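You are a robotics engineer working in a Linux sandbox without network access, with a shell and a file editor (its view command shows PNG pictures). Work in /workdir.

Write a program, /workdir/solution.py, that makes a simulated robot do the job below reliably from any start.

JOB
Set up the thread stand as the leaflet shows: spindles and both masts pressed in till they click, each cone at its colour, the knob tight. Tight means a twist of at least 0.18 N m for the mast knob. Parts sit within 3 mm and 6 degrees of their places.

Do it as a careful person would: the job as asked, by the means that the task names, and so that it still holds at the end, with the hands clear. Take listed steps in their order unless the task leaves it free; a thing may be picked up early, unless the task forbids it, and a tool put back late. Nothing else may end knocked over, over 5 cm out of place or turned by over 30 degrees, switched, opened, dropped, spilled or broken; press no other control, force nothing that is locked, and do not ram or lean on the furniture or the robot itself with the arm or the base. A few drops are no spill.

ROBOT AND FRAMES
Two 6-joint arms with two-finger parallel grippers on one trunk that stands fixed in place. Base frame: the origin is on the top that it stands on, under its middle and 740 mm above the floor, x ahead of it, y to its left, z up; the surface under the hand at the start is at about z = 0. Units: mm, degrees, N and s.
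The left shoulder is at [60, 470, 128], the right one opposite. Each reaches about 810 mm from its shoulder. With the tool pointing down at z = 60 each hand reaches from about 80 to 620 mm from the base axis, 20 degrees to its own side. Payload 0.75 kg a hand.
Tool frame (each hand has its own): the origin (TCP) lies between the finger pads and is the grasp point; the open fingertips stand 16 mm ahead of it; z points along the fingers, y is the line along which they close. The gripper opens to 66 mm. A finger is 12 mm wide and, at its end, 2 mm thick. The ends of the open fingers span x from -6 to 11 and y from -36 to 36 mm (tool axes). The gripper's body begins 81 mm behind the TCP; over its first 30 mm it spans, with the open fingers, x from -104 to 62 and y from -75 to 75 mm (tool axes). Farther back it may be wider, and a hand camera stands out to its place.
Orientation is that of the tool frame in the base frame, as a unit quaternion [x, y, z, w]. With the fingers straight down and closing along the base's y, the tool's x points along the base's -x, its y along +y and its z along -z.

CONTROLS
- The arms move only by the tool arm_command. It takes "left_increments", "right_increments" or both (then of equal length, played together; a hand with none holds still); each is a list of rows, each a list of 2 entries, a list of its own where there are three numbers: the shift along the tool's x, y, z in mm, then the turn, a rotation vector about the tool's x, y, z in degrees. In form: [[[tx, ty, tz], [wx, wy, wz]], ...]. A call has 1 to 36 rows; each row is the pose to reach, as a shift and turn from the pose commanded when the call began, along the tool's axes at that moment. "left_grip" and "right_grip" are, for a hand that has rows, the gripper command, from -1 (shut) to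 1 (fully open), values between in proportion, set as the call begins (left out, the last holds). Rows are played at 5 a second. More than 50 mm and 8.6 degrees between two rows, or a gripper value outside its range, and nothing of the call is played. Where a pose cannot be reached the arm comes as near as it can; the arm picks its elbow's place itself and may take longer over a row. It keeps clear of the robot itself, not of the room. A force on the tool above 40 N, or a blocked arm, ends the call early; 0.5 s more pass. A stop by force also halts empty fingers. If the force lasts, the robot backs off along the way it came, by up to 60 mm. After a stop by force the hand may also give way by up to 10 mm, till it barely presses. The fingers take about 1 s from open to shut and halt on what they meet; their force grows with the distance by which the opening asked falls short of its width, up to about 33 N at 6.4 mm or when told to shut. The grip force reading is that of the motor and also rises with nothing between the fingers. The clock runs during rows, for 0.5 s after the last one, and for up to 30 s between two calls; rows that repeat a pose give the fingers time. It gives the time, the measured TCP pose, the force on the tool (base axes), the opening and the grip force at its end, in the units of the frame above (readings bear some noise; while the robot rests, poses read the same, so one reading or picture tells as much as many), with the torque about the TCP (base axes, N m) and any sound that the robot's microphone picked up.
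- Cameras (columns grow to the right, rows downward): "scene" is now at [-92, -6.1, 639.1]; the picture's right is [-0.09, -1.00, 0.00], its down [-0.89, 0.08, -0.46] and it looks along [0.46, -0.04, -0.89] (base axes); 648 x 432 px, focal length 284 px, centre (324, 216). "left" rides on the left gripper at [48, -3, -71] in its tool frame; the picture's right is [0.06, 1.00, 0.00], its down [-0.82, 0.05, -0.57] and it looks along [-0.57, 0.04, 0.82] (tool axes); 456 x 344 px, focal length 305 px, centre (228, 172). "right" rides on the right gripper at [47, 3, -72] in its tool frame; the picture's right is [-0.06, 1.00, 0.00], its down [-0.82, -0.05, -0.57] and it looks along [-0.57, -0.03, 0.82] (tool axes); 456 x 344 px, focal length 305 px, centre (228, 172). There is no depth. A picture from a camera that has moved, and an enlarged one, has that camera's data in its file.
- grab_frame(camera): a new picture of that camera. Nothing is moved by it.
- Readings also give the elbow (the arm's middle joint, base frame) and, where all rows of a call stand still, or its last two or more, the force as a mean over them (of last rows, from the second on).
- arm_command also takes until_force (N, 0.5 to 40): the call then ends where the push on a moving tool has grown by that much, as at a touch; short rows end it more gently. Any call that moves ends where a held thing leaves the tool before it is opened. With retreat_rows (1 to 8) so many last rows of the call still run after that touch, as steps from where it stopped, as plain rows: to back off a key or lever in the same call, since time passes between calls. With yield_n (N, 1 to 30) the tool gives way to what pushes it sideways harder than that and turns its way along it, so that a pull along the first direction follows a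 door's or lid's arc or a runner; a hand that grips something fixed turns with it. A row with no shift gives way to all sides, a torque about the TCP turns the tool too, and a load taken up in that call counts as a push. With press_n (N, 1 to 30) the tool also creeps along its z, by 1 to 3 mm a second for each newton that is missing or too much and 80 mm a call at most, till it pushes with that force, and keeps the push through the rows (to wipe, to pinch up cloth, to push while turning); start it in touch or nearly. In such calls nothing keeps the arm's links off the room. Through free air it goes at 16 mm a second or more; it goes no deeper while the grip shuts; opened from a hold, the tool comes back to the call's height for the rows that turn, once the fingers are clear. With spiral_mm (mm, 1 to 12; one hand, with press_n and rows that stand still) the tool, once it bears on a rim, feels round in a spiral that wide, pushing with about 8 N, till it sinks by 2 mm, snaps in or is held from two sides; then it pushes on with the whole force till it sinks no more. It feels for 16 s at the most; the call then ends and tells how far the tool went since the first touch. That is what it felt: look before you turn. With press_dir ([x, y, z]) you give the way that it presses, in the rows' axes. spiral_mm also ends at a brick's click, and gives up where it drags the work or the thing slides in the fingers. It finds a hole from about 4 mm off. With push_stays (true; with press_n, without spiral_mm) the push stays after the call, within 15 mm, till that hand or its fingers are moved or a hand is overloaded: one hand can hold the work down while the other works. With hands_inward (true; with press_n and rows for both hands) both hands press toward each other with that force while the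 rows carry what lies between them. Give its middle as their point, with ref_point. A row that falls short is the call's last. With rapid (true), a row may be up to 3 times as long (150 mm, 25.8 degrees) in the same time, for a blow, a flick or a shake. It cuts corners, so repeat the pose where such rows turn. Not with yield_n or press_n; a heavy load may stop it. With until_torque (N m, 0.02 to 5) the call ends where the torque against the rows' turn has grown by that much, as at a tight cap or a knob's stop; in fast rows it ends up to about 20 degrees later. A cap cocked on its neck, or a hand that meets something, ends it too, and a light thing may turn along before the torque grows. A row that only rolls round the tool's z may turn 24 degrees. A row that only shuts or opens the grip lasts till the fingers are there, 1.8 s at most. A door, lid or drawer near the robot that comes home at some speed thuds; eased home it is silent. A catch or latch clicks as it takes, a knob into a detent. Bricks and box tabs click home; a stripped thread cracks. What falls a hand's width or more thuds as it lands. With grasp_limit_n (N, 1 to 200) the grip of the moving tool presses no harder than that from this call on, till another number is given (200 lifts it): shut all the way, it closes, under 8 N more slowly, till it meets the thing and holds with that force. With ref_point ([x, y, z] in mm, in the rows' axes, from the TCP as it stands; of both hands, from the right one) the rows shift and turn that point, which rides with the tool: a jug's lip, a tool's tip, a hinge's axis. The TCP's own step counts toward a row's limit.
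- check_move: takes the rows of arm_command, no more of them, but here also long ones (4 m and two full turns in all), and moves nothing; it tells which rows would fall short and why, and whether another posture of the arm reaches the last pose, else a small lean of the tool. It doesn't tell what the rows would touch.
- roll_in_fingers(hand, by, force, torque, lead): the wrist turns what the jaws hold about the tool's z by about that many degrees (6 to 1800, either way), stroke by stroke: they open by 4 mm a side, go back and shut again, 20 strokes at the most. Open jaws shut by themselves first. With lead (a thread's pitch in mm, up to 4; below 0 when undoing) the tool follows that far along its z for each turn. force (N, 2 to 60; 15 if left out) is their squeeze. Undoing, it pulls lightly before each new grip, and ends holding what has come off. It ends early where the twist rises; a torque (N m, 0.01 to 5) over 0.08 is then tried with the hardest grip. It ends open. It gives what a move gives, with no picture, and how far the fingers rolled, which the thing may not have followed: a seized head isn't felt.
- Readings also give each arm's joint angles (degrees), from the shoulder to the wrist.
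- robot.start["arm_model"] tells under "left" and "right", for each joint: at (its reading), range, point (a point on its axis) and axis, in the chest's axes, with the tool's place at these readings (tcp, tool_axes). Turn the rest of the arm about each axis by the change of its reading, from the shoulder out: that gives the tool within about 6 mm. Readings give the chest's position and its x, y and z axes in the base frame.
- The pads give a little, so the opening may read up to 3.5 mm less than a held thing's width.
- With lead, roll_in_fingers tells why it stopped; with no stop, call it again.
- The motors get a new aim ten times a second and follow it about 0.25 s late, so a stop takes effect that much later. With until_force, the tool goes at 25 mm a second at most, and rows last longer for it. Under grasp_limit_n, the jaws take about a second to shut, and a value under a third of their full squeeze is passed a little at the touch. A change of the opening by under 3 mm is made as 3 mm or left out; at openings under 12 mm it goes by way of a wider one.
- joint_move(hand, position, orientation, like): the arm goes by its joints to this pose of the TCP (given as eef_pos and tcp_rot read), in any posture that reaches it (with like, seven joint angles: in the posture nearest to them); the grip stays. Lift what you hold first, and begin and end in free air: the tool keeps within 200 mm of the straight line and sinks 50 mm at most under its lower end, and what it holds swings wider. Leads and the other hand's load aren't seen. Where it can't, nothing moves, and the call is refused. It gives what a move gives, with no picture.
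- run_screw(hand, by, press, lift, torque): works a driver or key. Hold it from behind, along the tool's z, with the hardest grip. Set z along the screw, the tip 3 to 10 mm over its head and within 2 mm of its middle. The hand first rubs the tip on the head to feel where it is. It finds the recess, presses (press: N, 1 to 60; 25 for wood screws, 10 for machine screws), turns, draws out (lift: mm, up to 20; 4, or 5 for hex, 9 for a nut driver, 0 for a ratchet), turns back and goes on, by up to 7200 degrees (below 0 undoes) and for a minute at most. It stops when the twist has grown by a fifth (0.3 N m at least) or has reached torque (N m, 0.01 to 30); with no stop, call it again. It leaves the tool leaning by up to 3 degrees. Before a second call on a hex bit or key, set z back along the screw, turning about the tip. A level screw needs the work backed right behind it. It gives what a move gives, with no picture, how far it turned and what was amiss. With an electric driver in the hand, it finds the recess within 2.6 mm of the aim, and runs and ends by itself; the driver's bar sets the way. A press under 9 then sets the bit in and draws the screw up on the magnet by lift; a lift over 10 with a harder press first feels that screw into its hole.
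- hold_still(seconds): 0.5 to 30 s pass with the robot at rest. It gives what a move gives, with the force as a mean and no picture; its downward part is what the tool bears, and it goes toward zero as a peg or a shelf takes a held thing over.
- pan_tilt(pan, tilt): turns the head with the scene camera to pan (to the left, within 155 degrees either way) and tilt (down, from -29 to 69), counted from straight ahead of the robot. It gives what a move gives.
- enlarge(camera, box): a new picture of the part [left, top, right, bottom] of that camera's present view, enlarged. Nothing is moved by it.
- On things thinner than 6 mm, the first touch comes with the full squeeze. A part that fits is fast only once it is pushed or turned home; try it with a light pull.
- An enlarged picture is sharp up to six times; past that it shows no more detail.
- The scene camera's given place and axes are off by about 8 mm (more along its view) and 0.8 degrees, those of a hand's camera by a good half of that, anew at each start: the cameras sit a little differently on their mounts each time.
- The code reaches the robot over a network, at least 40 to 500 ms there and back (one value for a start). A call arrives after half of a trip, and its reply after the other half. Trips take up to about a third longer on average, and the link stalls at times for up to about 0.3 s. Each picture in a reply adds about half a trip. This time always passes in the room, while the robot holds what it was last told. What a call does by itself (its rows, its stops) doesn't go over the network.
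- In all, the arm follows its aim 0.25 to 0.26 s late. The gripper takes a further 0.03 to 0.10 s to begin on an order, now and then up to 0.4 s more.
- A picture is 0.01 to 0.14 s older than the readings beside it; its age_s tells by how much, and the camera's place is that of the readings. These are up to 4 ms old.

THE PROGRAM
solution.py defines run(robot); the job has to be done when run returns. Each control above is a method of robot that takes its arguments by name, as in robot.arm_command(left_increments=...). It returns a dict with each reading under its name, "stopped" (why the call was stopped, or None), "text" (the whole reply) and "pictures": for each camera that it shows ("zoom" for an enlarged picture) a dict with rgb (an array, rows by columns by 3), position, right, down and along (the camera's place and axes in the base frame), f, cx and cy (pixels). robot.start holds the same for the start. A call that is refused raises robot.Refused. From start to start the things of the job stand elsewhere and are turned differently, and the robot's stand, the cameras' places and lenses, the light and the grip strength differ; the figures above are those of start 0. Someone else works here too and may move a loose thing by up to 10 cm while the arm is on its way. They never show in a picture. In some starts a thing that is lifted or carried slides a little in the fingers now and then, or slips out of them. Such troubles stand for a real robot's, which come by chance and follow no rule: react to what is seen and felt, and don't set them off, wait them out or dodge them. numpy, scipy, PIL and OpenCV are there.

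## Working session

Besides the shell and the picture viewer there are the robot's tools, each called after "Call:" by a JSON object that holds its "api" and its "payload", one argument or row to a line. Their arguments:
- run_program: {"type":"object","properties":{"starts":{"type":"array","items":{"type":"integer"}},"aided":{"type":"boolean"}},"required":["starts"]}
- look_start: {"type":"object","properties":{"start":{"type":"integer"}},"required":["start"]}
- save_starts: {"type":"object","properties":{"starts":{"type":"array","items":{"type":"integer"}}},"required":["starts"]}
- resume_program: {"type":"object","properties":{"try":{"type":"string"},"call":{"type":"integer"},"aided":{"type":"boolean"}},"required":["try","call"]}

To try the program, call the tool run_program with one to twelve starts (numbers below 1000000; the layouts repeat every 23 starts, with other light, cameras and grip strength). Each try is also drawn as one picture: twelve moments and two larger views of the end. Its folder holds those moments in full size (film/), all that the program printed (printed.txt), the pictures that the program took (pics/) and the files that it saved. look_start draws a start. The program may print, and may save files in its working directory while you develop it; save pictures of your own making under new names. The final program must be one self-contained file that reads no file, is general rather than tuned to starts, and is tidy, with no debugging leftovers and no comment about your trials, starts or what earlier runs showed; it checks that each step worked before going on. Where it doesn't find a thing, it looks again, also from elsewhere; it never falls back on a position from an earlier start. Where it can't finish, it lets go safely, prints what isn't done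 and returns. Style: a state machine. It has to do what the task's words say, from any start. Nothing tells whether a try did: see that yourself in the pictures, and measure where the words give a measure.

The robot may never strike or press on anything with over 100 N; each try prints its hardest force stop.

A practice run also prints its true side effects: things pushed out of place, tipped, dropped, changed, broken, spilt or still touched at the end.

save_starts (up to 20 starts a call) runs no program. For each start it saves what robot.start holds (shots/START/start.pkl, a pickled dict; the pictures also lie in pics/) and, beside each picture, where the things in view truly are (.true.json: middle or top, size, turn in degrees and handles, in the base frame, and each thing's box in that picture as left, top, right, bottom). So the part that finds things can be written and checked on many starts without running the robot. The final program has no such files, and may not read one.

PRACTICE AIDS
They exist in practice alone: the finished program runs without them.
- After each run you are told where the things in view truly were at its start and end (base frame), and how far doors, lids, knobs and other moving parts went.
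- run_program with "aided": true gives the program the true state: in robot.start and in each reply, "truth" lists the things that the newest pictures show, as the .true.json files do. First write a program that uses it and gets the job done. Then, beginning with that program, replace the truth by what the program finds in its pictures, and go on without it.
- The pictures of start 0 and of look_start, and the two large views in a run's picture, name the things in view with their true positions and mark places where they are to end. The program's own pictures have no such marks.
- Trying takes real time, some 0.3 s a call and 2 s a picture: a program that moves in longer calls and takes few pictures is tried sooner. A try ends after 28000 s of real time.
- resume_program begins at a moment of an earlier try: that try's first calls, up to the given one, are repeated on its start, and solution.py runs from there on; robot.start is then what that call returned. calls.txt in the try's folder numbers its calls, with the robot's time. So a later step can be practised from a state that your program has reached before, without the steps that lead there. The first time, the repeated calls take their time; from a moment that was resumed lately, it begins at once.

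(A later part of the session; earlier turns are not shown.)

```bash
cd /workdir && cat src/g_plan.py
```

```text
# ---------------------------------------------------------------- planning hand moves

WALL_Y = 505.0                      # a wall stands close behind the left shoulder
SHOULDER_ROOM = 116.0               # the controller keeps the hand this far from its shoulder
PARK = {"left": tool_down((330, 440, 300), -10 * DEG), "right": tool_down((300, -450, 290), 10 * DEG)}
CRUISE = 135.0                      # long ways are taken at a height that clears any loose part
HEADINGS = np.arange(24) * 15 * DEG
TILTS = np.array([0, 10, 20, -15, 30, -30, 40, -40, 50]) * DEG


def clearance(hand, T, opening, obstacles, load=None):
    """How near the arm comes to anything with its tool at T; far below zero if it cannot be there."""
    q = inverse(hand, T)
    if joint_margin(q) < 0:
        return -100.0
    corner, elbow, wrist, _ = links(hand, q)
    if corner[1] > WALL_Y:
        return -100.0
    points = apply(T, hand_points(round(opening)))
    if load is not None:
        points = np.vstack([points, apply(T, load)])
    forearm = obstacles.clearance(np.linspace(elbow, wrist, 10), 90) - 38
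    rail = apply(T, skin(RAIL))
    shoulder = (norm(rail[:, :2] - SHOULDER[hand][:2]) + np.maximum(rail[:, 2] - 200, 0)).min() - SHOULDER_ROOM
    return min(obstacles.clearance(points), forearm, shoulder, 3 * points[:, 2].min() + 4)


def strain(hand, T):
    """A cost for joints near the ends of their ranges."""
    room = joint_room(inverse(hand, T)) / DEG
    return float(np.sum(np.maximum(1 - room / (20, 10, 30, 40, 20, 50, 12), 0) ** 2 * (1, 1, 3, 1, 1, 1, 2)))


def find_route(hand, A, B, opening, obstacles, load=None, margin=16.0):
    """Poses to pass through from A to B that keep clear of everything; a load stays upright."""
    ends = [(T, clearance(hand, T, opening, obstacles, load)) for T in (A, B)]

    def needed(T):
        return min(margin, *[start - 1.5 + 0.15 * norm(T[:3, 3] - end[:3, 3]) for end, start in ends])

    def passable(P, Q):
        poses = between(P, Q, np.linspace(0, 1, int(effort(P, Q) / 16) + 2))
        joints = [inverse(hand, T) for T in poses]
        if any(q is None for q in joints) or np.abs(np.diff(joints, axis=0)).max() > 25 * DEG:
            return False
        order = np.argsort(np.arange(len(poses)) * 0.618 % 1)[::-1]
        return all(clearance(hand, poses[i], opening, obstacles, load) >= needed(poses[i]) for i in order)

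    def ways_up(T):
        ways = [shifted(T, UP * rise) for rise in (20, 45, 80, 130, 190)]
        return [T] + list(itertools.takewhile(lambda P: passable(T, P), ways))

    def cost(ends):
        lowest = [apply(T, [TIPS] if load is None else load)[:, 2].min() for T in ends]
        return length([A, *ends, B]) + min(gap(A, B), 300) / 100 * np.maximum(CRUISE - np.array(lowest), 0).sum()

    starts, goals = ways_up(A), ways_up(B)
    for P, Q in sorted(itertools.product(starts, goals), key=cost):
        if passable(P, Q):
            return [P] * (P is not A) + [Q] + [B] * (Q is not B)
    random = np.random.default_rng(0)
    trees = [[[A, P] for P in starts[-2:]], [[B, Q] for Q in goals[-2:]]]
    for attempt in range(400):
        middle = between(A, B, [random.uniform()])[0]
        scatter = min(40 + 2 * attempt, 160)
        R = rot_z(random.uniform(-np.pi, np.pi) * min(0.2 + attempt / 40, 1)) @ middle[:3, :3]
        if load is None and attempt % 2:
            R = tool_down((0, 0, 0), heading_of(pose(R=R)))[:3, :3]
        via = pose([*(middle[:2, 3] + random.normal(0, scatter, 2)), random.uniform(150, 370)], R)
        if clearance(hand, via, opening, obstacles, load) < margin:
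            continue
        joined = []
        for tree in trees:
            nearest = sorted(tree, key=lambda way: length(way + [via]))[:4]
            joined.append(next((way for way in nearest if passable(way[-1], via)), None))
            if joined[-1]:
                tree.append(joined[-1] + [via])
        if all(joined):
            return joined[0][1:] + [via] + joined[1][::-1]
    raise Setback(f"the {hand} hand found no clear way")


def length(poses):
    return sum(effort(P, Q) for P, Q in zip(poses, poses[1:]))


def holding(kind, spin, tilt):
    """The tool's pose in a part's frame when it holds the part."""
    T = tool_down((0, 0, 0), spin, tilt)
    return shifted(T, UP * kind.grip - apply(T, PAD))


def wide_for(kind):
    return min(kind.width + 20, 62)


def backed(T, by):
    """The tool drawn back along its own axis."""
    return T @ pose((0, 0, -by))


def stand_off(kind):
    """How far the hand stays back from a part to look at it."""
    return kind.height - kind.grip + 28


def best_spin(hand, kind, P, tilt, rise, obstacles, extra=None):
    """The best way round to hold a part at P, open, back off and be higher by rise; (cost, spin)."""
    best = (np.inf, None)
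    if norm(P[:2, 3] - SHOULDER[hand][:2]) > 605 + 200 * abs(np.sin(tilt)):
        return best
    for spin in np.arange(kind.sides) * 2 * np.pi / kind.sides if kind.sides else HEADINGS:
        T = P @ holding(kind, spin, tilt)
        poses = [T, backed(T, stand_off(kind)), shifted(T, UP * rise)]
        if min(joint_margin(inverse(hand, S)) for S in poses) < 2 * DEG:
            continue
        cost = max(strain(hand, S) for S in poses) + obstacles.dislike(T) + (extra(T) if extra else 0)
        if cost < best[0]:
            room = min(clearance(hand, S, wide_for(kind), obstacles) for S in poses)
            cost += max(1 - room / 20, 0) ** 2 * 3 if room > 4 else np.inf
            best = min(best, (cost, spin), key=lambda b: b[0])
    return best


@dataclass
class Carry:
    """One hand takes a thing and sets it down at goal: on the stand at seat, in the rack, or on the table."""

    thing: Thing
    goal: np.ndarray
    seat: float
    hand: str
    tilt: float
    cost: float = 0.0
    pick_spin: float = 0.0
    place_spin: float = 0.0
    slot: tuple = None
    tries: int = 0

    def depth(self):
        """How far the part sinks into its place."""
        kind = self.thing.kind
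        return RACK.height - self.slot[2] if self.slot else 0 if self.seat is None else kind.entry - kind.seat

    def rise_at_pick(self):
        return 35 if self.thing.slot else 20

    def rise_at_goal(self):
        """How far above its place the part waits for a last look."""
        return self.depth() + (24 if self.goal[2, 3] < 100 else 14)

    def plan_placing(self, obstacles):
        cost, self.place_spin = best_spin(self.hand, self.thing.kind, self.goal, self.tilt, self.rise_at_goal(), obstacles)
        self.cost += cost
        return cost < np.inf


def plan_carry(thing, goal, seat, obstacles):
    """The best way for one hand to carry a thing to goal; None if there is none."""
    kind, best = thing.kind, None
    for tilt, hand in itertools.product(TILTS[(TILTS >= kind.tilts[0] - 1e-6) & (TILTS <= kind.tilts[1] + 1e-6)], HANDS):
        carry = Carry(thing, goal, seat, hand, tilt, (tilt / (30 * DEG)) ** 2)
        if (best and best.cost < carry.cost) or not carry.plan_placing(obstacles):
            continue
        roll = inverse(hand, goal @ holding(kind, carry.place_spin, tilt))[5]
        cost, carry.pick_spin = best_spin(hand, kind, thing.pose, tilt, carry.rise_at_pick(), obstacles,
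                                          lambda T: 0.05 * abs(inverse(hand, T)[5] - roll))
        carry.cost += cost
        if carry.cost < (best.cost if best else np.inf):
            best = carry
    return best


def plan_press(point, obstacles, preferred):
    """The best hand and tool pose to press straight down on a point with the fingertips."""
    options = []
    for hand, tilt, heading in itertools.product(HANDS, TILTS[:3], HEADINGS):
        T = tool_down((0, 0, 0), heading, tilt)
        T = shifted(T, point - apply(T, TIPS))
        above = shifted(T, UP * 14)
        if joint_margin(inverse(hand, above)) > 2 * DEG and joint_margin(inverse(hand, T)) > 2 * DEG:
            out = T[:2, 3] - SHOULDER[hand][:2]
            askew = abs(wrap(heading - np.arctan2(out[1], out[0])))
            cost = strain(hand, above) + (tilt / (20 * DEG)) ** 2 + 0.2 * askew + (hand != preferred)
            cost += obstacles.dislike(T)
            options.append((cost, hand, T))
    for _, hand, T in sorted(options, key=lambda option: option[0]):
        if clearance(hand, T, 20, obstacles) > 7:
            return hand, T
    raise Setback("no hand can press there")


def plan_inspection(thing, obstacles):
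    """Hands and tool poses from which to look at a part, the best first and no two alike."""
    options, chosen = [], []
    for hand, tilt, heading in itertools.product(HANDS, TILTS[:7], HEADINGS[::2]):
        T = backed(thing.pose @ holding(thing.kind, heading, tilt), stand_off(thing.kind))
        if joint_margin(inverse(hand, T)) > 2 * DEG:
            options.append((strain(hand, T) + (tilt / (20 * DEG)) ** 2, hand, T))
    for _, hand, T in sorted(options, key=lambda option: option[0]):
        if len(chosen) < 2 and all(effort(T, S) > 200 for _, S in chosen) and clearance(hand, T, 66, obstacles) > 12:
            chosen.append((hand, T))
    return chosen


def plan_looks(hand, targets, obstacles, count, margin):
    """Tool poses, as unlike each other as may be, from which the hand's camera sees the targets."""
    random, options = np.random.default_rng(1), []
    for _ in range(400):
        T = tool_down((0, 0, 0), random.uniform(-np.pi, np.pi), random.uniform(-20, 35) * DEG)
        sight = np.array([48, 0, -71]) + np.array([-0.42, 0, 0.91]) * random.uniform(210, 330)
        T = shifted(T, targets[random.integers(len(targets))] - apply(T, sight))
        q = inverse(hand, T)
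        if joint_margin(q) > 10 * DEG and abs(q[5]) < 125 * DEG and clearance(hand, T, 66, obstacles) > margin:
            options.append((q, T))
    if not options:
        return []
    joints = np.array([q for q, _ in options]) * (2, 1, 1, 1, 1, 0.5)
    chosen = [norm(joints - joints.mean(0)).argmin()]
    while len(chosen) < min(count, len(options)):
        chosen.append(np.min([norm(joints - joints[i]) for i in chosen], 0).argmax())
    return [options[i][1] for i in chosen[:1] + sorted(chosen[1:], key=lambda i: joints[i, 5])]


# ---------------------------------------------------------------- planning the job

ORDER = (SPINDLE, HOLDER, CONE, MAST, EXTENSION, BAR, KNOB)


def seats_for(kind):
    return list(SEATS.values()) if kind in ORDER[:3] else [0.0]


def seated(kind, base, seat):
    return base @ pose((seat, 0, kind.seat))


def obstacles_when(world, thing, base):
    """The obstacles there will be when it is this part's turn, with the base at this pose."""
    turn_of = ORDER.index(thing.kind)
    fitted = [Thing(kind, seated(kind, base, seat)) for kind in ORDER[:turn_of] for seat in seats_for(kind)]
    fitted += [Thing(t.kind, seated(t.kind, base, t.seat)) for t in world.fitted if t.kind is thing.kind]
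    waiting = [t for t in world.racked() + world.loose if ORDER.index(t.kind) >= turn_of and not t.same(thing)]
    return fitted + [Thing(BASE, base), world.rack], waiting


def can_be_fitted(world, thing, at, base):
    """Whether one hand will be able to take a part from at straight to its place."""
    stand, waiting = obstacles_when(world, thing, base)
    seat = max(free_seats(world, thing), key=lambda x: norm(apply(base, (x, 0, 0)) - SHOULDER["right"]))
    obstacles = Obstacles(stand + waiting, world.wall_distance)
    carry = plan_carry(Thing(thing.kind, at), seated(thing.kind, base, seat), seat, obstacles)
    return carry is not None and carry.cost < 5


def spots_for(world, thing, keep_out):
    """Poses on the bare table with room for a part all round."""
    blocked = ~(world.bare | footprint(thing.pose, thing.kind.solids, 30))
    blocked = distance_to(distance_to(~blocked) > 5) <= 5
    blocked |= keep_out | (world.wall_distance < 40) | (GRID[..., 0] < 10) | (np.abs(GRID[..., 1]) > 540)
    for other in [Thing(ROBOT, np.eye(4))] + world.things():
        if not other.same(thing):
            blocked |= footprint(other.pose, other.kind.solids, 8)
    room = distance_to(blocked)
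    _, _, half_x, half_y, radius = thing.kind.solids[0][:5]
    points = GRID[::5, ::5].reshape(-1, 2)
    spine = np.linspace(-half_x, half_x, 21)[:, None] if thing.kind is BAR else np.zeros((1, 1))
    for yaw in np.arange(0, 180, 15) * DEG if thing.kind.sides else (0.0,):
        spare = room[cells(points[:, None] + spine * rot_z(yaw)[:2, 0])].min(1) - 1.3 * half_y - radius
        for point, extra in zip(points[spare > 10], spare[spare > 10]):
            yield flat(*point, yaw), extra


def plan_set_aside(world, thing, base, keep_out, only_useful=False):
    """A carry to a spot on the table from which the part can be fitted when its turn comes."""
    seat = SEATS[thing.colour] if thing.kind is CONE else 0.0
    stand = Thing(BASE, base)
    takers = [hand for hand in HANDS if norm(apply(base, (seat, 0, 0))[:2] - SHOULDER[hand][:2]) < 590] or HANDS
    givers = [hand for hand in HANDS if norm(thing.pose[:2, 3] - SHOULDER[hand][:2]) < 660] or HANDS

    def cost(spot):
        T, spare = spot
        reach = {hand: norm(T[:2, 3] - SHOULDER[hand][:2]) for hand in HANDS}
        far = sum(min(max(reach[hand] - 500, 280 - reach[hand], 0) for hand in hands) for hands in (givers, takers))
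        return (far / 40 + max(35 - spare, 0) / 12 + gap(T, thing.pose) / 400
                + max(elbow_room(thing.kind) + 15 - distance_from_row(stand.pose, T), 0) / 8)

    obstacles, tried, fallback = world.obstacles(thing), [], None
    for T, _ in sorted(spots_for(world, thing, keep_out), key=cost):
        if len(tried) < 40 and all(gap(T, S) + 100 * abs(wrap(yaw_of(T) - yaw_of(S), np.pi)) > 35 for S in tried):
            tried.append(T)
            carry = plan_carry(thing, T, None, obstacles)
            if carry and carry.cost < 5:
                if can_be_fitted(world, thing, T, base):
                    return carry
                fallback = fallback or carry
    return None if only_useful else fallback


def plan_putting_down(world, carry):
    """A carry that gets the part in hand back into the rack or onto the table."""
    thing = carry.thing
    slots = [slot for slot in RACK_SLOTS if slot[0] is thing.kind and slot not in world.slots]
    goals = [(world.rack.pose @ pose((x, 0, z)), (kind, x, z)) for kind, x, z in slots]
    if not slots:
        spots = sorted(spots_for(world, thing, False), key=lambda s: gap(s[0], thing.pose) + 8 * max(35 - s[1], 0))
        goals = [(T, None) for T, _ in spots[:400:8]]
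    obstacles = world.obstacles()
    for goal, slot in goals:
        down = Carry(thing, goal, None, carry.hand, carry.tilt, slot=slot)
        if down.plan_placing(obstacles):
            return down
    raise Setback(f"there is no room to put the {thing} down")


def distance_from_row(base, T):
    return outside(block(145, 0, 0, 0), apply(inv(base), T[:3, 3]))


def elbow_room(kind):
    """How far a loose part has to be from the row of seats for the hand to get at it."""
    return {BAR: 100, KNOB: 90, CONE: 85}.get(kind, 75)


# ---------------------------------------------------------------- planning where the base goes

GYRATION = 170.0    # how the base's friction resists turning, against sliding
DETOURS = [(1, 0), (1, -25 * DEG), (1, 25 * DEG), (0.5, 0), (0.6, -50 * DEG), (0.6, 50 * DEG)]


def pulled(base, seat, to, steps):
    """The poses that the base passes through when the seat at one end is pulled straight to a point."""
    poses = [base]
    step = (to - apply(base, (seat, 0, 0))[:2]) / steps
    for _ in range(steps):
        lever = poses[-1][:2, 1] * seat / GYRATION
        slide = np.linalg.solve(np.eye(2) + np.outer(lever, lever), step)
        poses.append(flat(*(poses[-1][:2, 3] + slide), yaw_of(poses[-1]) + lever @ slide / GYRATION))
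    return poses


@dataclass
class Pull:
    """A hand grips an end seat of the base, its fingers one behind the other, and slides it."""

    hand: str
    grip: np.ndarray    # the tool's pose in the base's frame
    poses: list         # the base's poses on the way


def plan_pull(base, seat, to, obstacles):
    way = to - apply(base, (seat, 0, 0))[:2]
    poses = pulled(base, seat, to, int(norm(way) / 12) + 1)
    if min(obstacles.fixed.clearance(apply(B, skin(BASE.solids[0]))) for B in poses[1:]) < obstacles.gap:
        return None
    options = []
    for hand, side, tilt in itertools.product(HANDS, (-1, 1), (0, 15 * DEG)):
        T = tool_down((0, 0, 0), np.arctan2(way[1], way[0]) + side * np.pi / 2 - yaw_of(poses[len(poses) // 2]), tilt)
        grip = shifted(T, (seat, 0, SEAT_TOP - 0.5) - apply(T, PAD))
        tools = [backed(poses[0] @ grip, 45), poses[0] @ grip, poses[-1] @ grip, backed(poses[-1] @ grip, 30)]
        if min(joint_margin(inverse(hand, S)) for S in tools) > 6 * DEG:
            options.append((max(strain(hand, S) for S in tools) + 4 * tilt, hand, grip))
    for _, hand, grip in sorted(options, key=lambda option: option[0]):
        if min(clearance(hand, B @ grip, 66, obstacles.tall) for B in poses[::-2] + poses[:1]) > 8:
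            return Pull(hand, grip, poses)
    return None


def workable(base, slack=0.0):
    """Whether the right hand can turn the knob and reach every seat with the base here."""
    reach = norm(apply(base, [(x, 0, 0) for x in (0, -145, 145)])[:, :2] - SHOULDER["right"][:2])
    return (reach[0] < 444 + slack and reach[1:].max() < 582 + slack and norm(base[:2, 3]) > 195 - slack
            and apply(base, skin(BASE.solids[0], 200.0))[:, 0].min() > 10 - slack)


def plan_pulls(base, goal, obstacles):
    """Pulls at the two ends in turn that bring the base near goal; None if they don't."""
    pulls = []
    for _ in range(6):
        errors = {seat: apply(goal, (seat, 0, 0))[:2] - apply(base, (seat, 0, 0))[:2] for seat in (-145.0, 145.0)}
        if max(map(norm, errors.values())) < 25 and workable(base, 6):
            return pulls
        pull = None
        for seat, (share, veer) in itertools.product(sorted(errors, key=lambda x: -norm(errors[x])), DETOURS):
            way = rot_z(veer)[:2, :2] @ errors[seat]
            way *= share * min(1, 130 / (abs(way @ base[:2, 1]) + 1), 200 / (norm(way) + 1))
            if not pull and norm(way) > (8 if (share, veer) == DETOURS[0] else 35):
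                pull = plan_pull(base, seat, apply(base, (seat, 0, 0))[:2] + way, obstacles)
        if not pull:
            return None
        pulls.append(pull)
        base = pull.poses[-1]
    return None


class Move:
    """A plan to bring the base to goal: the pulls, and the loose parts that are in the way."""

    def __init__(self, world, goal):
        self.goal, self.cost = goal, np.inf
        self.fixed = Obstacles([world.rack], world.wall_distance)
        self.tall = Obstacles([world.rack, *world.racked()], world.wall_distance)
        self.gap = min(14, self.fixed.clearance(apply(world.base.pose, skin(BASE.solids[0]))) - 2)
        self.pulls = plan_pulls(world.base.pose, goal, self)
        if self.pulls is None:
            return
        self.poses = [B for pull in self.pulls for B in pull.poses[1:]]
        self.end = self.poses[-1] if self.poses else world.base.pose
        self.in_the_way = [t for t in world.loose if self.is_hindered_by(t, world)]
        self.cost = (sum(0.4 + length(pull.poses) / 400 for pull in self.pulls) + len(self.in_the_way)
                     + working_cost(self.end[None])[0])

    def is_hindered_by(self, thing, world):
        if not self.pulls:
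            return False
        points = apply(thing.pose, skin(thing.kind.solids[0]))
        nearest = [outside(BASE.solids[0], apply(inv(B), points)).min() for B in [world.base.pose] + self.poses]
        if min(nearest[1:]) < min(15, nearest[0] - 2) or distance_from_row(self.end, thing.pose) < elbow_room(thing.kind):
            return True
        alone = Obstacles([thing], world.wall_distance)
        return thing.kind.height > 50 and any(
            clearance(pull.hand, B @ pull.grip, 66, alone) < 8 for pull in self.pulls for B in pull.poses[::2])

    def swept(self):
        return np.any([footprint(B, BASE.solids[:1], 12) for B in self.poses], 0)


def working_cost(bases):
    """For each pose of the base, a cost for the long reaches and hand-overs that it needs."""
    seats = bases[:, None, :2, 3] + np.array(list(SEATS.values()))[:, None] * bases[:, None, :2, 0]
    left, right = (norm(seats - SHOULDER[hand][:2]) for hand in HANDS)
    near_pole = np.maximum(170 - norm(seats).min(1), 0) / 50
    return np.clip((left - 540) / 110, 0, 1).sum(1) * 0.7 + (np.maximum(right - 530, 0) / 70).sum(1) + near_pole


def plan_move(world):
    """The cheapest Move to a pose where the arms can do the whole job."""
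    now = world.base.pose
    goals = np.array([flat(*(SHOULDER["right"][:2] + reach * rot_z(bearing)[:2, 0]), yaw_of(now) + turned)
                      for reach in (440, 425, 410) for bearing in np.arange(40, 82, 2) * DEG
                      for turned in np.arange(-70, 71, 5) * DEG])
    goals = goals[[workable(goal) for goal in goals]]

    def nearest(thing):
        points = apply(thing.pose, skin(thing.kind.solids[0], 20.0))
        return outside(BASE.solids[0], (points - goals[:, None, :3, 3]) @ goals[:, :3, :3]).min(1)
    ends = np.array([(-145, 0, 0, 1), (145, 0, 0, 1)]).T
    costs = working_cost(goals) + norm(((goals - now) @ ends).transpose(0, 2, 1)).sum(1) / 250
    costs += sum(nearest(thing) < 20 for thing in world.loose)
    costs[(nearest(world.rack) < 20) | (nearest(Thing(ROBOT, np.eye(4))) < 20)] = np.inf
    moves = []
    for i in np.argsort(costs)[:np.isfinite(costs).sum()]:
        move = Move(world, goals[i])
        moves += [move] if move.pulls is not None else []
        if len(moves) == 40:
            break
    if not moves:
        raise Setback("there is no way to slide the base within reach")
    return min(moves, key=lambda move: move.cost)


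# ---------------------------------------------------------------- what to do next

def due(world):
    """The kind of part that the leaflet has next; None once all are fitted."""
    return next((kind for kind in ORDER if sum(t.kind is kind for t in world.fitted) < len(seats_for(kind))), None)


def free_seats(world, thing):
    taken = [t.seat for t in world.fitted if t.kind is thing.kind]
    seats = [SEATS[thing.colour]] if thing.kind is CONE else seats_for(thing.kind)
    return [seat for seat in seats if seat not in taken]


def plan_fitting(world, things):
    """A carry that fits one of these parts, or else one that brings it where the other hand can."""
    base, options = world.base.pose, []
    for thing in things:
        shoulder = SHOULDER["left" if thing.pose[1, 3] > 100 else "right"]
        reach, seat = max((norm((apply(base, (x, 0, 0)) - shoulder)[:2]), x) for x in free_seats(world, thing))
        options.append((-round(reach), thing.slot[1] if thing.slot else gap(thing.pose, base), seat, thing))
    options.sort(key=lambda option: option[:2])
    for limit in (5, np.inf):
        for _, _, seat, thing in options:
            obstacles = world.obstacles(thing)
            carry = plan_carry(thing, seated(thing.kind, base, seat), seat, obstacles)
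            if not (carry and carry.cost < limit) and thing.kind.patch:
                carry = plan_set_aside(world, thing, base, False, only_useful=limit < np.inf)
            if carry and carry.cost < limit:
                return carry
    raise Setback(f"no hand can get the {things[0]} to its place")
```

```bash
cd /workdir && cat src/h_job.py src/i_dev.py build.py
```

```text
# ---------------------------------------------------------------- the state machine

CLICK_IN = (SPINDLE, MAST, EXTENSION)
WIGGLES = [(0, 0, 0), (1.3, 0, 3), (-1.3, 0, -3), (0, 1.3, 0), (0, -1.3, 0)]   # mm, mm and degrees
TIGHT = 0.23    # N m as read, with a margin over what the job asks


class Job:
    """Each state does one step, checks that it worked, and returns the next state."""

    MOST_STEPS = 400
    MOST_SETBACKS = 9   # without another part getting home in between

    def __init__(self, robot):
        self.rig, self.world = Rig(robot), World()
        self.overview = None        # the latest picture of the whole table
        self.calibrated_at = None   # the base's pose when the arms were last calibrated on it
        self.base_goal = None       # where the base is being slid to
        self.pull = self.carry = None
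        self.held = None            # the pose of the carried part in the tool's frame
        self.doubtful = None        # a part that may or may not be in its place on the stand
        self.busy = None            # the hand that set out last

    def run(self, state):
        setbacks = []
        for _ in range(self.MOST_STEPS):
            dump(self, state)  #DEV
            try:
                state = state()
            except Setback as setback:
                print(f"{state.__name__}: {setback}")
                log("SETBACK", state.__name__, setback)  #DEV
                if len(setbacks) >= DEV_SETBACKS: break  #DEV
                setbacks.append(sum(t.home for t in self.world.fitted))
                if self.busy:
                    self.world.shunned = self.world.shunned[-3:] + [self.rig.arms[self.busy].pose()]
                spent = setbacks.count(setbacks[-1]) - self.MOST_SETBACKS
                state = self.recover if spent < 0 else self.give_up if spent < 3 else None
            if state is None:
                break
        pickle.dump(TRACE, open("trace.pkl", "wb"))  #DEV
        self.report()

    # ------------------------------------------------------------ states

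    def begin(self):
        self.rig.call("pan_tilt", pan=0, tilt=62)
        for hand, arm in self.rig.arms.items():
            arm.swing(PARK[hand], 66)
        return self.survey

    def survey(self):
        for arm in self.rig.arms.values():
            self.park(arm)
        self.overview = self.rig.overview()
        self.world.survey(self.overview)
        if self.calibrated_at is None or not self.world.fitted and effort(self.calibrated_at, self.world.base.pose) > 30:
            return self.calibrate
        return self.choose

    def calibrate(self):
        calibration, world = self.rig.calibration, self.world
        calibration.base_has_moved(world.base.pose)
        calibration.add(self.overview, Fit([self.overview], base_shape, world.base.pose, spread(5, 12, DEG, 0.03)))
        for arm in self.rig.arms.values():
            self.calibrate_arm(arm, thorough=self.calibrated_at is None)
        log("calibration", calibration.residuals, calibration.x[-3:], *[calibration.offsets(h) / DEG for h in HANDS], *[calibration.x[calibration.MOUNT[h]][:3] for h in HANDS])  #DEV
        self.overview.pose = calibration.camera("scene", self.overview.reported)
        self.calibrated_at = calibration.base()
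        world.wall_distance = None
        world.survey(self.overview)
        return self.choose

    def choose(self):
        world = self.world
        if self.held is not None:
            return self.replan
        if self.doubtful:
            return self.inspect
        unfinished = next((t for t in world.fitted if not t.home), None)
        if unfinished:
            return self.tighten if unfinished.kind is KNOB else self.press
        if due(world) is None:
            return self.finish
        if due(world) in (SPINDLE, HOLDER) and (self.base_goal is not None or not workable(world.base.pose, 14)):
            return self.make_room
        parts = [t for t in world.racked() + world.loose if t.kind is due(world)]
        if not parts:
            raise Setback(f"no {due(world).name} is to be seen")
        self.carry = plan_fitting(world, parts)
        return self.pick

    def make_room(self):
        """Plans the next pull on the base, or first clears a part out of its way."""
        move = None if self.base_goal is None else Move(self.world, self.base_goal)
        if move is None or move.pulls is None:
            move = plan_move(self.world)
        self.base_goal = move.goal if move.pulls else None
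        if not move.pulls:
            return self.survey
        if not move.in_the_way:
            self.pull = move.pulls[0]
            return self.haul
        for thing in move.in_the_way:
            self.carry = plan_set_aside(self.world, thing, move.end, move.swept())
            if self.carry:
                return self.pick
        raise Setback(f"there is no room to set the {move.in_the_way[0]} aside")

    def haul(self):
        pull, base, arm = self.pull, self.world.base, self.rig.arms[self.pull.hand]
        self.travel(arm, backed(base.pose @ pull.grip, 45), 66)
        self.sight_base(self.look(arm, base), 8)
        poses = [base.pose @ inv(pull.poses[0]) @ B @ pull.grip for B in pull.poses]
        arm.ease(poses[0], (24, 14, 0), -poses[0][:3, 2])
        self.grip(arm, base, 2 * SEAT_RADIUS)
        way = (poses[-1] - poses[0])[:3, 3] / gap(poses[-1], poses[0])
        arm.haul(poses[1:], way * (10 + 8 * abs(way @ base.pose[:3, 0])) + UP * 4)
        uncovered = footprint(base.pose, BASE.solids, 15)
        B = poses[-1] @ inv(pull.grip)
        self.world.move_base(shifted(B, (apply(arm.pose(), PAD) - apply(poses[-1], PAD)) * (1, 1, 0)))
        self.world.bare |= uncovered
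        arm.set_opening(66)
        arm.glide(backed(arm.pose(), 55))
        self.sight_base(self.look(arm, base), 20, about=apply(arm.pose(), PAD))
        return self.make_room

    def pick(self):
        carry, thing = self.carry, self.carry.thing
        kind, arm, hold = thing.kind, self.rig.arms[carry.hand], holding(thing.kind, 0, carry.tilt)
        log("pick", thing, thing.pose[:3, 3], "to", carry.seat, carry.goal[:3, 3], carry.hand, carry.tilt / DEG, "cost %.1f" % carry.cost)  #DEV
        at = thing.pose @ flat(0, 0, carry.pick_spin)
        self.travel(arm, backed(at @ hold, stand_off(kind)), wide_for(kind))
        at = self.sight_part(arm, thing, at, 14)
        arm.glide(backed(at @ hold, stand_off(kind) - 10), backed(at @ hold, 9), step=10)
        at = self.sight_part(arm, thing, at, 4)
        arm.ease(at @ hold, (4, 0), -arm.pose()[:3, 2])
        arm.settle(at @ hold, 1.5)
        if arm.touches():
            arm.relax()
        self.grip(arm, thing, kind.width)
        x, _, z = apply(hold @ inv(arm.pose()) @ at, UP * kind.grip) - UP * kind.grip
        log("      held", twist(hold @ inv(arm.pose()) @ at) / np.r_[1, 1, 1, DEG, DEG, DEG])  #DEV
        self.held = inv(hold) @ pose((x, 0, z))
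        self.world.take(thing)
        arm.glide(shifted(arm.pose(), UP * carry.rise_at_pick()), step=6)
        return self.place

    def place(self):
        carry, thing = self.carry, self.carry.thing
        kind, arm, short = thing.kind, self.rig.arms[carry.hand], 0.0

        def target(rise=0.0):
            goal = carry.goal if carry.seat is None else seated(kind, self.world.base.pose, carry.seat)
            return shifted(goal @ flat(0, 0, carry.place_spin) @ inv(self.held), UP * rise)
        self.travel(arm, target(carry.rise_at_goal()))
        for _ in range(5):
            view = self.look(arm, self.world.base)
            self.sight_held(arm, view, short)
            if carry.seat is not None:
                self.sight_base(view, 3)
            if gap(arm.pose(), target()) < 10 and arm.pose()[2, 3] > target(carry.depth() + 6)[2, 3]:
                short = self.lower(arm, target(), carry.depth())
                if short < (4 if carry.depth() else 8):
                    break
                arm.glide(shifted(arm.pose(), UP * (carry.rise_at_goal() - short)), step=8)
            else:
                arm.glide(target(carry.rise_at_goal()), step=6)
        else:
            raise Setback(f"the {thing} does not go into its place")
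        arm.relax()
        thing.pose, thing.seat, thing.slot = target() @ self.held, carry.seat, carry.slot
        self.held, self.doubtful = None, None if carry.seat is None else thing
        self.world.put(thing)
        arm.set_opening(wide_for(kind))
        arm.glide(backed(arm.pose(), stand_off(kind) - 8), step=10)
        if self.doubtful and self.is_in_place(arm, thing):
            self.accept(thing)
        return self.choose

    def replan(self):
        """Finds another way to set down the part in hand: where it was going, else where it came from."""
        carry, thing = self.carry, self.carry.thing
        if carry.seat is not None:
            carry.goal = seated(thing.kind, self.world.base.pose, carry.seat)
        carry.tries += 1
        if carry.tries > 2 or not carry.plan_placing(self.world.obstacles()):
            self.carry = plan_putting_down(self.world, carry)
        return self.place

    def inspect(self):
        """Looks at the place where the doubtful part should be."""
        thing = self.doubtful
        thing.pose = seated(thing.kind, self.world.base.pose, thing.seat)
        for hand, T in plan_inspection(thing, self.world.obstacles(thing)):
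            self.travel(self.rig.arms[hand], T, 66)
            if self.is_in_place(self.rig.arms[hand], thing):
                self.accept(thing)
                return self.choose
        self.world.fitted = [t for t in self.world.fitted if t is not thing]
        self.doubtful = None
        raise Setback(f"the {thing} is not in its place")

    def press(self):
        thing = next(t for t in self.world.fitted if not t.home)

        def top():
            return apply(seated(thing.kind, self.world.base.pose, thing.seat), UP * (thing.kind.height + 1))
        hand, T = plan_press(top(), self.world.obstacles(thing), self.busy)
        log("press", thing, hand)  #DEV
        arm, planned, fresh = self.rig.arms[hand], top(), hand != self.busy
        self.travel(arm, shifted(T, UP * 14), 0)
        if fresh:
            self.sight_base(self.look(arm, self.world.base), 3)
        T = shifted(T, top() - planned)
        arm.ease(T, (8, 3))
        arm.settle(shifted(T, UP * 3))
        thing.home = arm.press()
        firm = abs(arm.pose()[2, 3] - T[2, 3] + 1) < 4
        arm.glide(shifted(T, UP * 16), step=6)
        thing.presses += firm
        thing.home |= thing.presses > 1     # it stays put under the hardest push, so it has clicked before
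        if not thing.home:
            self.doubtful = thing
            raise Setback(f"the {thing} did not click")
        return self.choose

    def tighten(self):
        knob = self.doubtful = self.world.fitted[-1]
        hand = min(HANDS, key=lambda hand: norm(knob.pose[:3, 3] - SHOULDER[hand]))
        arm, out = self.rig.arms[hand], knob.pose[:3, 3] - SHOULDER[hand]
        self.travel(arm, tool_down(knob.pose[:3, 3] + UP * 38, np.arctan2(out[1], out[0])), 46)
        knob.pose = self.sight_part(arm, knob, knob.pose, 4)
        hold = np.r_[knob.pose[:2, 3], KNOB.seat + 18.5]
        for stroke in range(14):
            arm.roll(-150 * DEG, 23 * DEG)
            if stroke == 0:
                arm.ease(tool_down(hold, heading_of(arm.pose())), (8, 3, 0))
            arm.settle(tool_down(hold, heading_of(arm.pose())), 1.8)
            self.grip(arm, knob, KNOB.width)
            if arm.roll(150 * DEG, 12 * DEG, until_torque=0.15):
                knob.home = arm.wring(TIGHT + 0.05) >= TIGHT
            arm.set_opening(44)
            if knob.home:
                self.doubtful = None
                arm.glide(shifted(arm.pose(), UP * 22), step=8)
                return self.choose
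        raise Setback("the knob does not come tight")

    def recover(self):
        """Draws the busy hand out of trouble; it keeps a part that it still holds."""
        if self.busy is None:
            return self.survey
        arm, carry = self.rig.arms[self.busy], self.carry
        arm.relax()
        if self.held is not None and arm.opening() < 0.7 * carry.thing.kind.width:
            self.held = self.world.carried = None
            if carry.seat is not None and gap(arm.pose(), carry.goal) < 90:
                self.doubtful = Thing(carry.thing.kind, carry.goal, carry.thing.colour, seat=carry.seat)
        if self.held is not None:
            rise = carry.goal[2, 3] + carry.rise_at_goal() - (arm.pose() @ self.held)[2, 3]
            if rise > 3 and gap(arm.pose() @ self.held, carry.goal) < 30:
                arm.glide(shifted(arm.pose(), UP * rise), step=8)
        else:
            arm.set_opening(min(max(arm.opening() + 16, 30), 66))
            if clearance(arm.hand, arm.pose(), arm.opening(), self.obstacles()) < 12:
                self.back_off(arm)
        return self.survey

    def give_up(self):
        """Sets down what is in hand and parks."""
        if self.held is not None:
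            self.carry = plan_putting_down(self.world, self.carry)
            self.place()
        return self.finish

    def finish(self):
        for arm in self.rig.arms.values():
            self.park(arm)
        return None

    def report(self):
        undone = [f"{len(seats_for(kind)) - done} x {kind.name}" for kind in ORDER
                  if (done := sum(t.kind is kind and t.home for t in self.world.fitted)) < len(seats_for(kind))]
        print("Not done: " + ", ".join(undone) if undone else "The thread stand is set up.")

    # ------------------------------------------------------------ moving

    def obstacles(self):
        """The obstacles for a way, with a doubtful part taken to be there."""
        return Obstacles(self.world.things() + [self.doubtful] * bool(self.doubtful), self.world.wall_distance)

    def park(self, arm):
        if effort(arm.pose(), PARK[arm.hand]) > 40:
            self.travel(arm, PARK[arm.hand], parking=True)

    def travel(self, arm, T, opening=None, parking=False, margin=16.0):
        """Takes a hand to T by a clear way, with the other one parked."""
        if not parking:
            self.park(next(other for other in self.rig.arms.values() if other is not arm))
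        carrying = self.held is not None and arm.hand == self.carry.hand
        load = apply(self.held, self.carry.thing.kind.skin) if carrying else None
        widest = max(arm.opening(), opening or 0)
        self.busy = arm.hand
        route = find_route(arm.hand, arm.pose(), T, widest, self.obstacles(), load, margin)
        arm.glide(*route, step=28 if carrying else 36, opening=opening)

    def back_off(self, arm):
        ways = [backed(arm.pose(), by) for by in (45, 30, 15)] + [shifted(arm.pose(), UP * by) for by in (30, 15)]
        arm.glide(next((T for T in ways if joint_margin(inverse(arm.hand, T)) > -5 * DEG), arm.pose()), step=10)

    def grip(self, arm, thing, width):
        if abs(arm.set_opening(0) - width + 1) > 3.5:
            raise Setback(f"the fingers did not get hold of the {thing}")

    def lower(self, arm, T, depth):
        """Lowers the held part into its place, wiggling it if it sticks; tells how far it stays short of T."""
        arm.ease(T, (depth + 9, depth + 3))
        arm.settle(shifted(T, UP * (depth + 3)))
        wiggles, about = list(WIGGLES), T @ self.held
        for _ in range(16):
            short, sticks = arm.pose()[2, 3] - T[2, 3], arm.force()[2] > arm.TOUCH
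            if short < (3 if sticks else 0.7) or (sticks and not wiggles):
                break
            if sticks:
                x, y, yaw = wiggles.pop(0)
                S = about @ flat(x, y, yaw * DEG * bool(self.carry.thing.kind.sides)) @ inv(self.held)
                arm.glide(shifted(S, UP * (short - 4)), step=6)
            else:
                arm.ease(T, [-0.5 if short < 9 else max(short - (7 if short > depth else 22), 5)])
        return arm.pose()[2, 3] - T[2, 3]

    def accept(self, thing):
        """Books a part as being in its place; one that has to click or be tightened is not home yet."""
        self.doubtful, thing.home = None, thing.kind not in CLICK_IN + (KNOB,)
        if thing not in self.world.fitted:
            self.world.put(thing)

    # ------------------------------------------------------------ looking

    def look(self, arm, at):
        view = arm.look()
        for thing in self.world.things():
            if not thing.same(at):
                thing.hide_in(view)
        return view

    def calibrate_arm(self, arm, thorough):
        calibration, base, views = self.rig.calibration, self.world.base, []
        targets = apply(base.pose, [(x, 0, SEAT_TOP) for x in (-110, -50, 0, 50, 110)])
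        for T in plan_looks(arm.hand, targets, self.world.obstacles(), 7 if thorough else 3, 35):
            self.travel(arm, T, 66, margin=32)
            view = self.look(arm, base)
            swing = np.array([0, 0, 0, 11, 11, 9]) * DEG * (1 if thorough else 0.3)
            guess = search(view, base_shape, base.pose, swing, about=view.pose, step=5)[0][0]
            fit = Fit([view], base_shape, guess, spread(10, 15, 3 * DEG, 3 * DEG), reaches=(16, 12, 8, 5, 3, 2, 2))
            note("calib", view, base_shape, base.pose, fit)  #DEV
            views.append(view)
            if fit.quality > 0.55 and fit.count > 60:
                calibration.add(view, fit)
                self.world.move_base(calibration.base())
        if thorough:
            view = views[0]
            view.rgb, view.blurred, view.pose = np.max([v.rgb for v in views], 0), {}, calibration.mount(arm.hand)
            view.cover[:] = -np.inf
            guess = search(view, open_fingers_shape, np.eye(4), (9, 9, 9, 0, 0, 0), step=4)[0][0]
            fit = Fit([view], open_fingers_shape, guess, spread(3, 3, 0.5 * DEG, 0.5 * DEG))
            note("fingers", view, open_fingers_shape, np.eye(4), fit)  #DEV
            if fit.quality > 0.5:
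                calibration.add(view, fit, of_base=False)
                self.world.move_base(calibration.base())

    def sight_base(self, view, span, about=None):
        base = self.world.base
        if len(outline_in(view, base_shape, base.pose)[0]) < 30:
            return
        pivot = base.pose if about is None else pose((*about[:2], 0))
        fit = locate(view, base_shape, base.pose, (span, span, 0, 0, 0, span * 0.008 * (about is not None)),
                     spread(min(span, 5), yaw=min(span, 5) / 200), pivot)
        note("base", view, base_shape, base.pose, fit)  #DEV
        if fit.quality < 0.45:
            raise Setback("the base is not where it was")
        self.world.move_base(fit.pose)

    def sight_part(self, arm, thing, at, span):
        """The pose of a part that stands within span of at, as the hand's camera sees it."""
        kind, view = thing.kind, self.look(arm, thing)
        yaw = span * {BAR: 0.004, MAST: 0.005, EXTENSION: 0.025}.get(kind, 0)
        loose = spread(3, kind.width / 12, 0.3 * DEG, yaw, kind.grip)
        fit = locate(view, kind.shape, at, (span, span, 0, 0, 0, yaw), loose)
        note(kind.name.split()[-1], view, kind.shape, at, fit)  #DEV
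        if fit.quality < 0.42:
            raise Setback(f"the {thing} is not where it was")
        return shifted(flat(0, 0, yaw_of(fit.pose), -kind.grip), apply(fit.pose, UP * kind.grip))

    def is_in_place(self, arm, thing):
        kind, view = thing.kind, self.look(arm, thing)
        fit = locate(view, kind.shape, thing.pose, (3, 3, 0, 0, 0, 0), spread(2, 2, DEG, 0.03 * bool(kind.sides)))
        note("placed_" + kind.name.split()[-1], view, kind.shape, thing.pose, fit)  #DEV
        return fit.quality > 0.42 and abs(fit.pose[2, 3] - thing.pose[2, 3]) < (8 if kind is KNOB else 4)

    def sight_held(self, arm, view, short):
        """Finds how the part sits in the fingers: as before, or slid down, most likely by short."""
        kind, before = self.carry.thing.kind, arm.pose() @ self.held
        loose = spread((0.9, 0.6), 0.9, (0.7 * DEG, (4 if kind is BAR else 1.5) * DEG), 0.01 * bool(kind.sides), kind.grip)
        fits = {slide: Fit([view], kind.shape, shifted(before, -UP * slide), loose, reaches=(8, 5, 3, 2, 2))
                for slide in (0, short, *np.arange(-4, 21, 2))}
        slide = max(fits, key=lambda slide: fits[slide].quality - 0.15 * (slide not in (0, short)))
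        note("held_" + kind.name.split()[-1], view, kind.shape, before, fits[slide])  #DEV
        if fits[slide].quality > 0.42:
            self.held = inv(arm.pose()) @ fits[slide].pose
        view.hide(apply(arm.pose() @ self.held, kind.skin))


def run(robot):
    if resume(robot): return  #DEV
    job = Job(robot)
    job.run(job.begin)
import os, pickle  #DEV
DEV_SETBACKS = 5  #DEV
TRACE = []  #DEV
KINDS = {k.name: k for k in ORDER + (BASE, RACK, ROBOT)}  #DEV
class _P(pickle.Pickler):  #DEV
    def persistent_id(self, o): return ("kind", o.name) if isinstance(o, Kind) else ("obj", type(o).__name__, o.__dict__, id(o)) if type(o).__name__ in ("Thing", "World", "Carry", "Pull", "Calibration") else None  #DEV
class _U(pickle.Unpickler):  #DEV
    memo_ = None  #DEV
    def persistent_load(self, p):  #DEV
        if p[0] == "kind": return KINDS[p[1]]  #DEV
        self.memo_ = self.memo_ or {}  #DEV
        if p[3] not in self.memo_: o = object.__new__(globals()[p[1]]); o.__dict__.update(p[2]); self.memo_[p[3]] = o  #DEV
        return self.memo_[p[3]]  #DEV
def dump(job, state):  #DEV
    n = getattr(job.rig, "calls", 0); log("== #%d %s t=%.0f" % (n, state.__name__, job.rig.reading["time"]))  #DEV
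    if state.__name__ in ("choose", "make_room", "calibrate"): return  #DEV
    os.makedirs("st", exist_ok=True); pickle.dump(TRACE, open("trace.pkl", "wb"))  #DEV
    d = {k: v for k, v in job.__dict__.items() if k not in ("rig", "overview")}  #DEV
    with open("st/%04d.pkl" % n, "wb") as f: _P(f).dump((state.__name__, d, job.rig.calibration, {h: a.aim for h, a in job.rig.arms.items()}, n))  #DEV
def resume(robot):  #DEV
    if not os.path.exists("/workdir/resume.pkl") or robot.start["time"] == 0: return False  #DEV
    Calibration.__init__ = lambda *a: None; job = Job(robot)  #DEV
    name, d, job.rig.calibration, aims, job.rig.calls = _U(open("/workdir/resume.pkl", "rb")).load()  #DEV
    job.__dict__.update(d)  #DEV
    for h in HANDS: job.rig.arms[h].aim = aims[h]  #DEV
    job.run(getattr(job, name)); return True  #DEV
def note(tag, view, shape, guess, fit):  #DEV
    d = twist(inv(guess) @ fit.pose) / np.r_[1, 1, 1, DEG, DEG, DEG]  #DEV
    log("   #%d %s q=%.2f n=%d" % (view.number, tag, fit.quality, fit.count), "d", d.round(1), "at", fit.pose[:3, 3].round(1))  #DEV
    if LOG is None: return  #DEV
    os.makedirs("dbg", exist_ok=True); img = view.rgb.copy()  #DEV
    img[view.cover > 0] //= np.array([1, 1, 2], "u1")  #DEV
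    for T, col in ((guess, (0, 255, 255)), (fit.pose, (255, 0, 0))):  #DEV
        for p in outline_in(view, shape, T)[1]: cv2.circle(img, (int((p[0] - .5) * 16), int((p[1] - .5) * 16)), 13, col, -1, cv2.LINE_AA, 4)  #DEV
    cv2.putText(img, "%d %s %.2f" % (view.number, tag, fit.quality), (4, 16), 0, .55, (255, 255, 0), 1)  #DEV
    cv2.imwrite("dbg/%04d_%s.jpg" % (view.number, tag), img[..., ::-1])  #DEV
    np.savez_compressed("dbg/%04d_%s.npz" % (view.number, tag), pose=view.pose, cover=view.cover, guess=guess, fit=fit.pose)  #DEV
"""build.py [exp/main.py ...] [--final] : concatenates src modules (+ experiment) into solution.py"""
import sys,glob
final='--final' in sys.argv
files=sorted(glob.glob('/workdir/src/[a-z]_*.py'))+[a for a in sys.argv[1:] if not a.startswith('--')]
text=''.join(open(f).read() for f in files)
if final: text=''.join(l for l in text.splitlines(True) if '#DEV' not in l)
compile(text,'solution.py','exec')
open('/workdir/solution.py','w').write(text); print(len(text.splitlines()),'lines')
```

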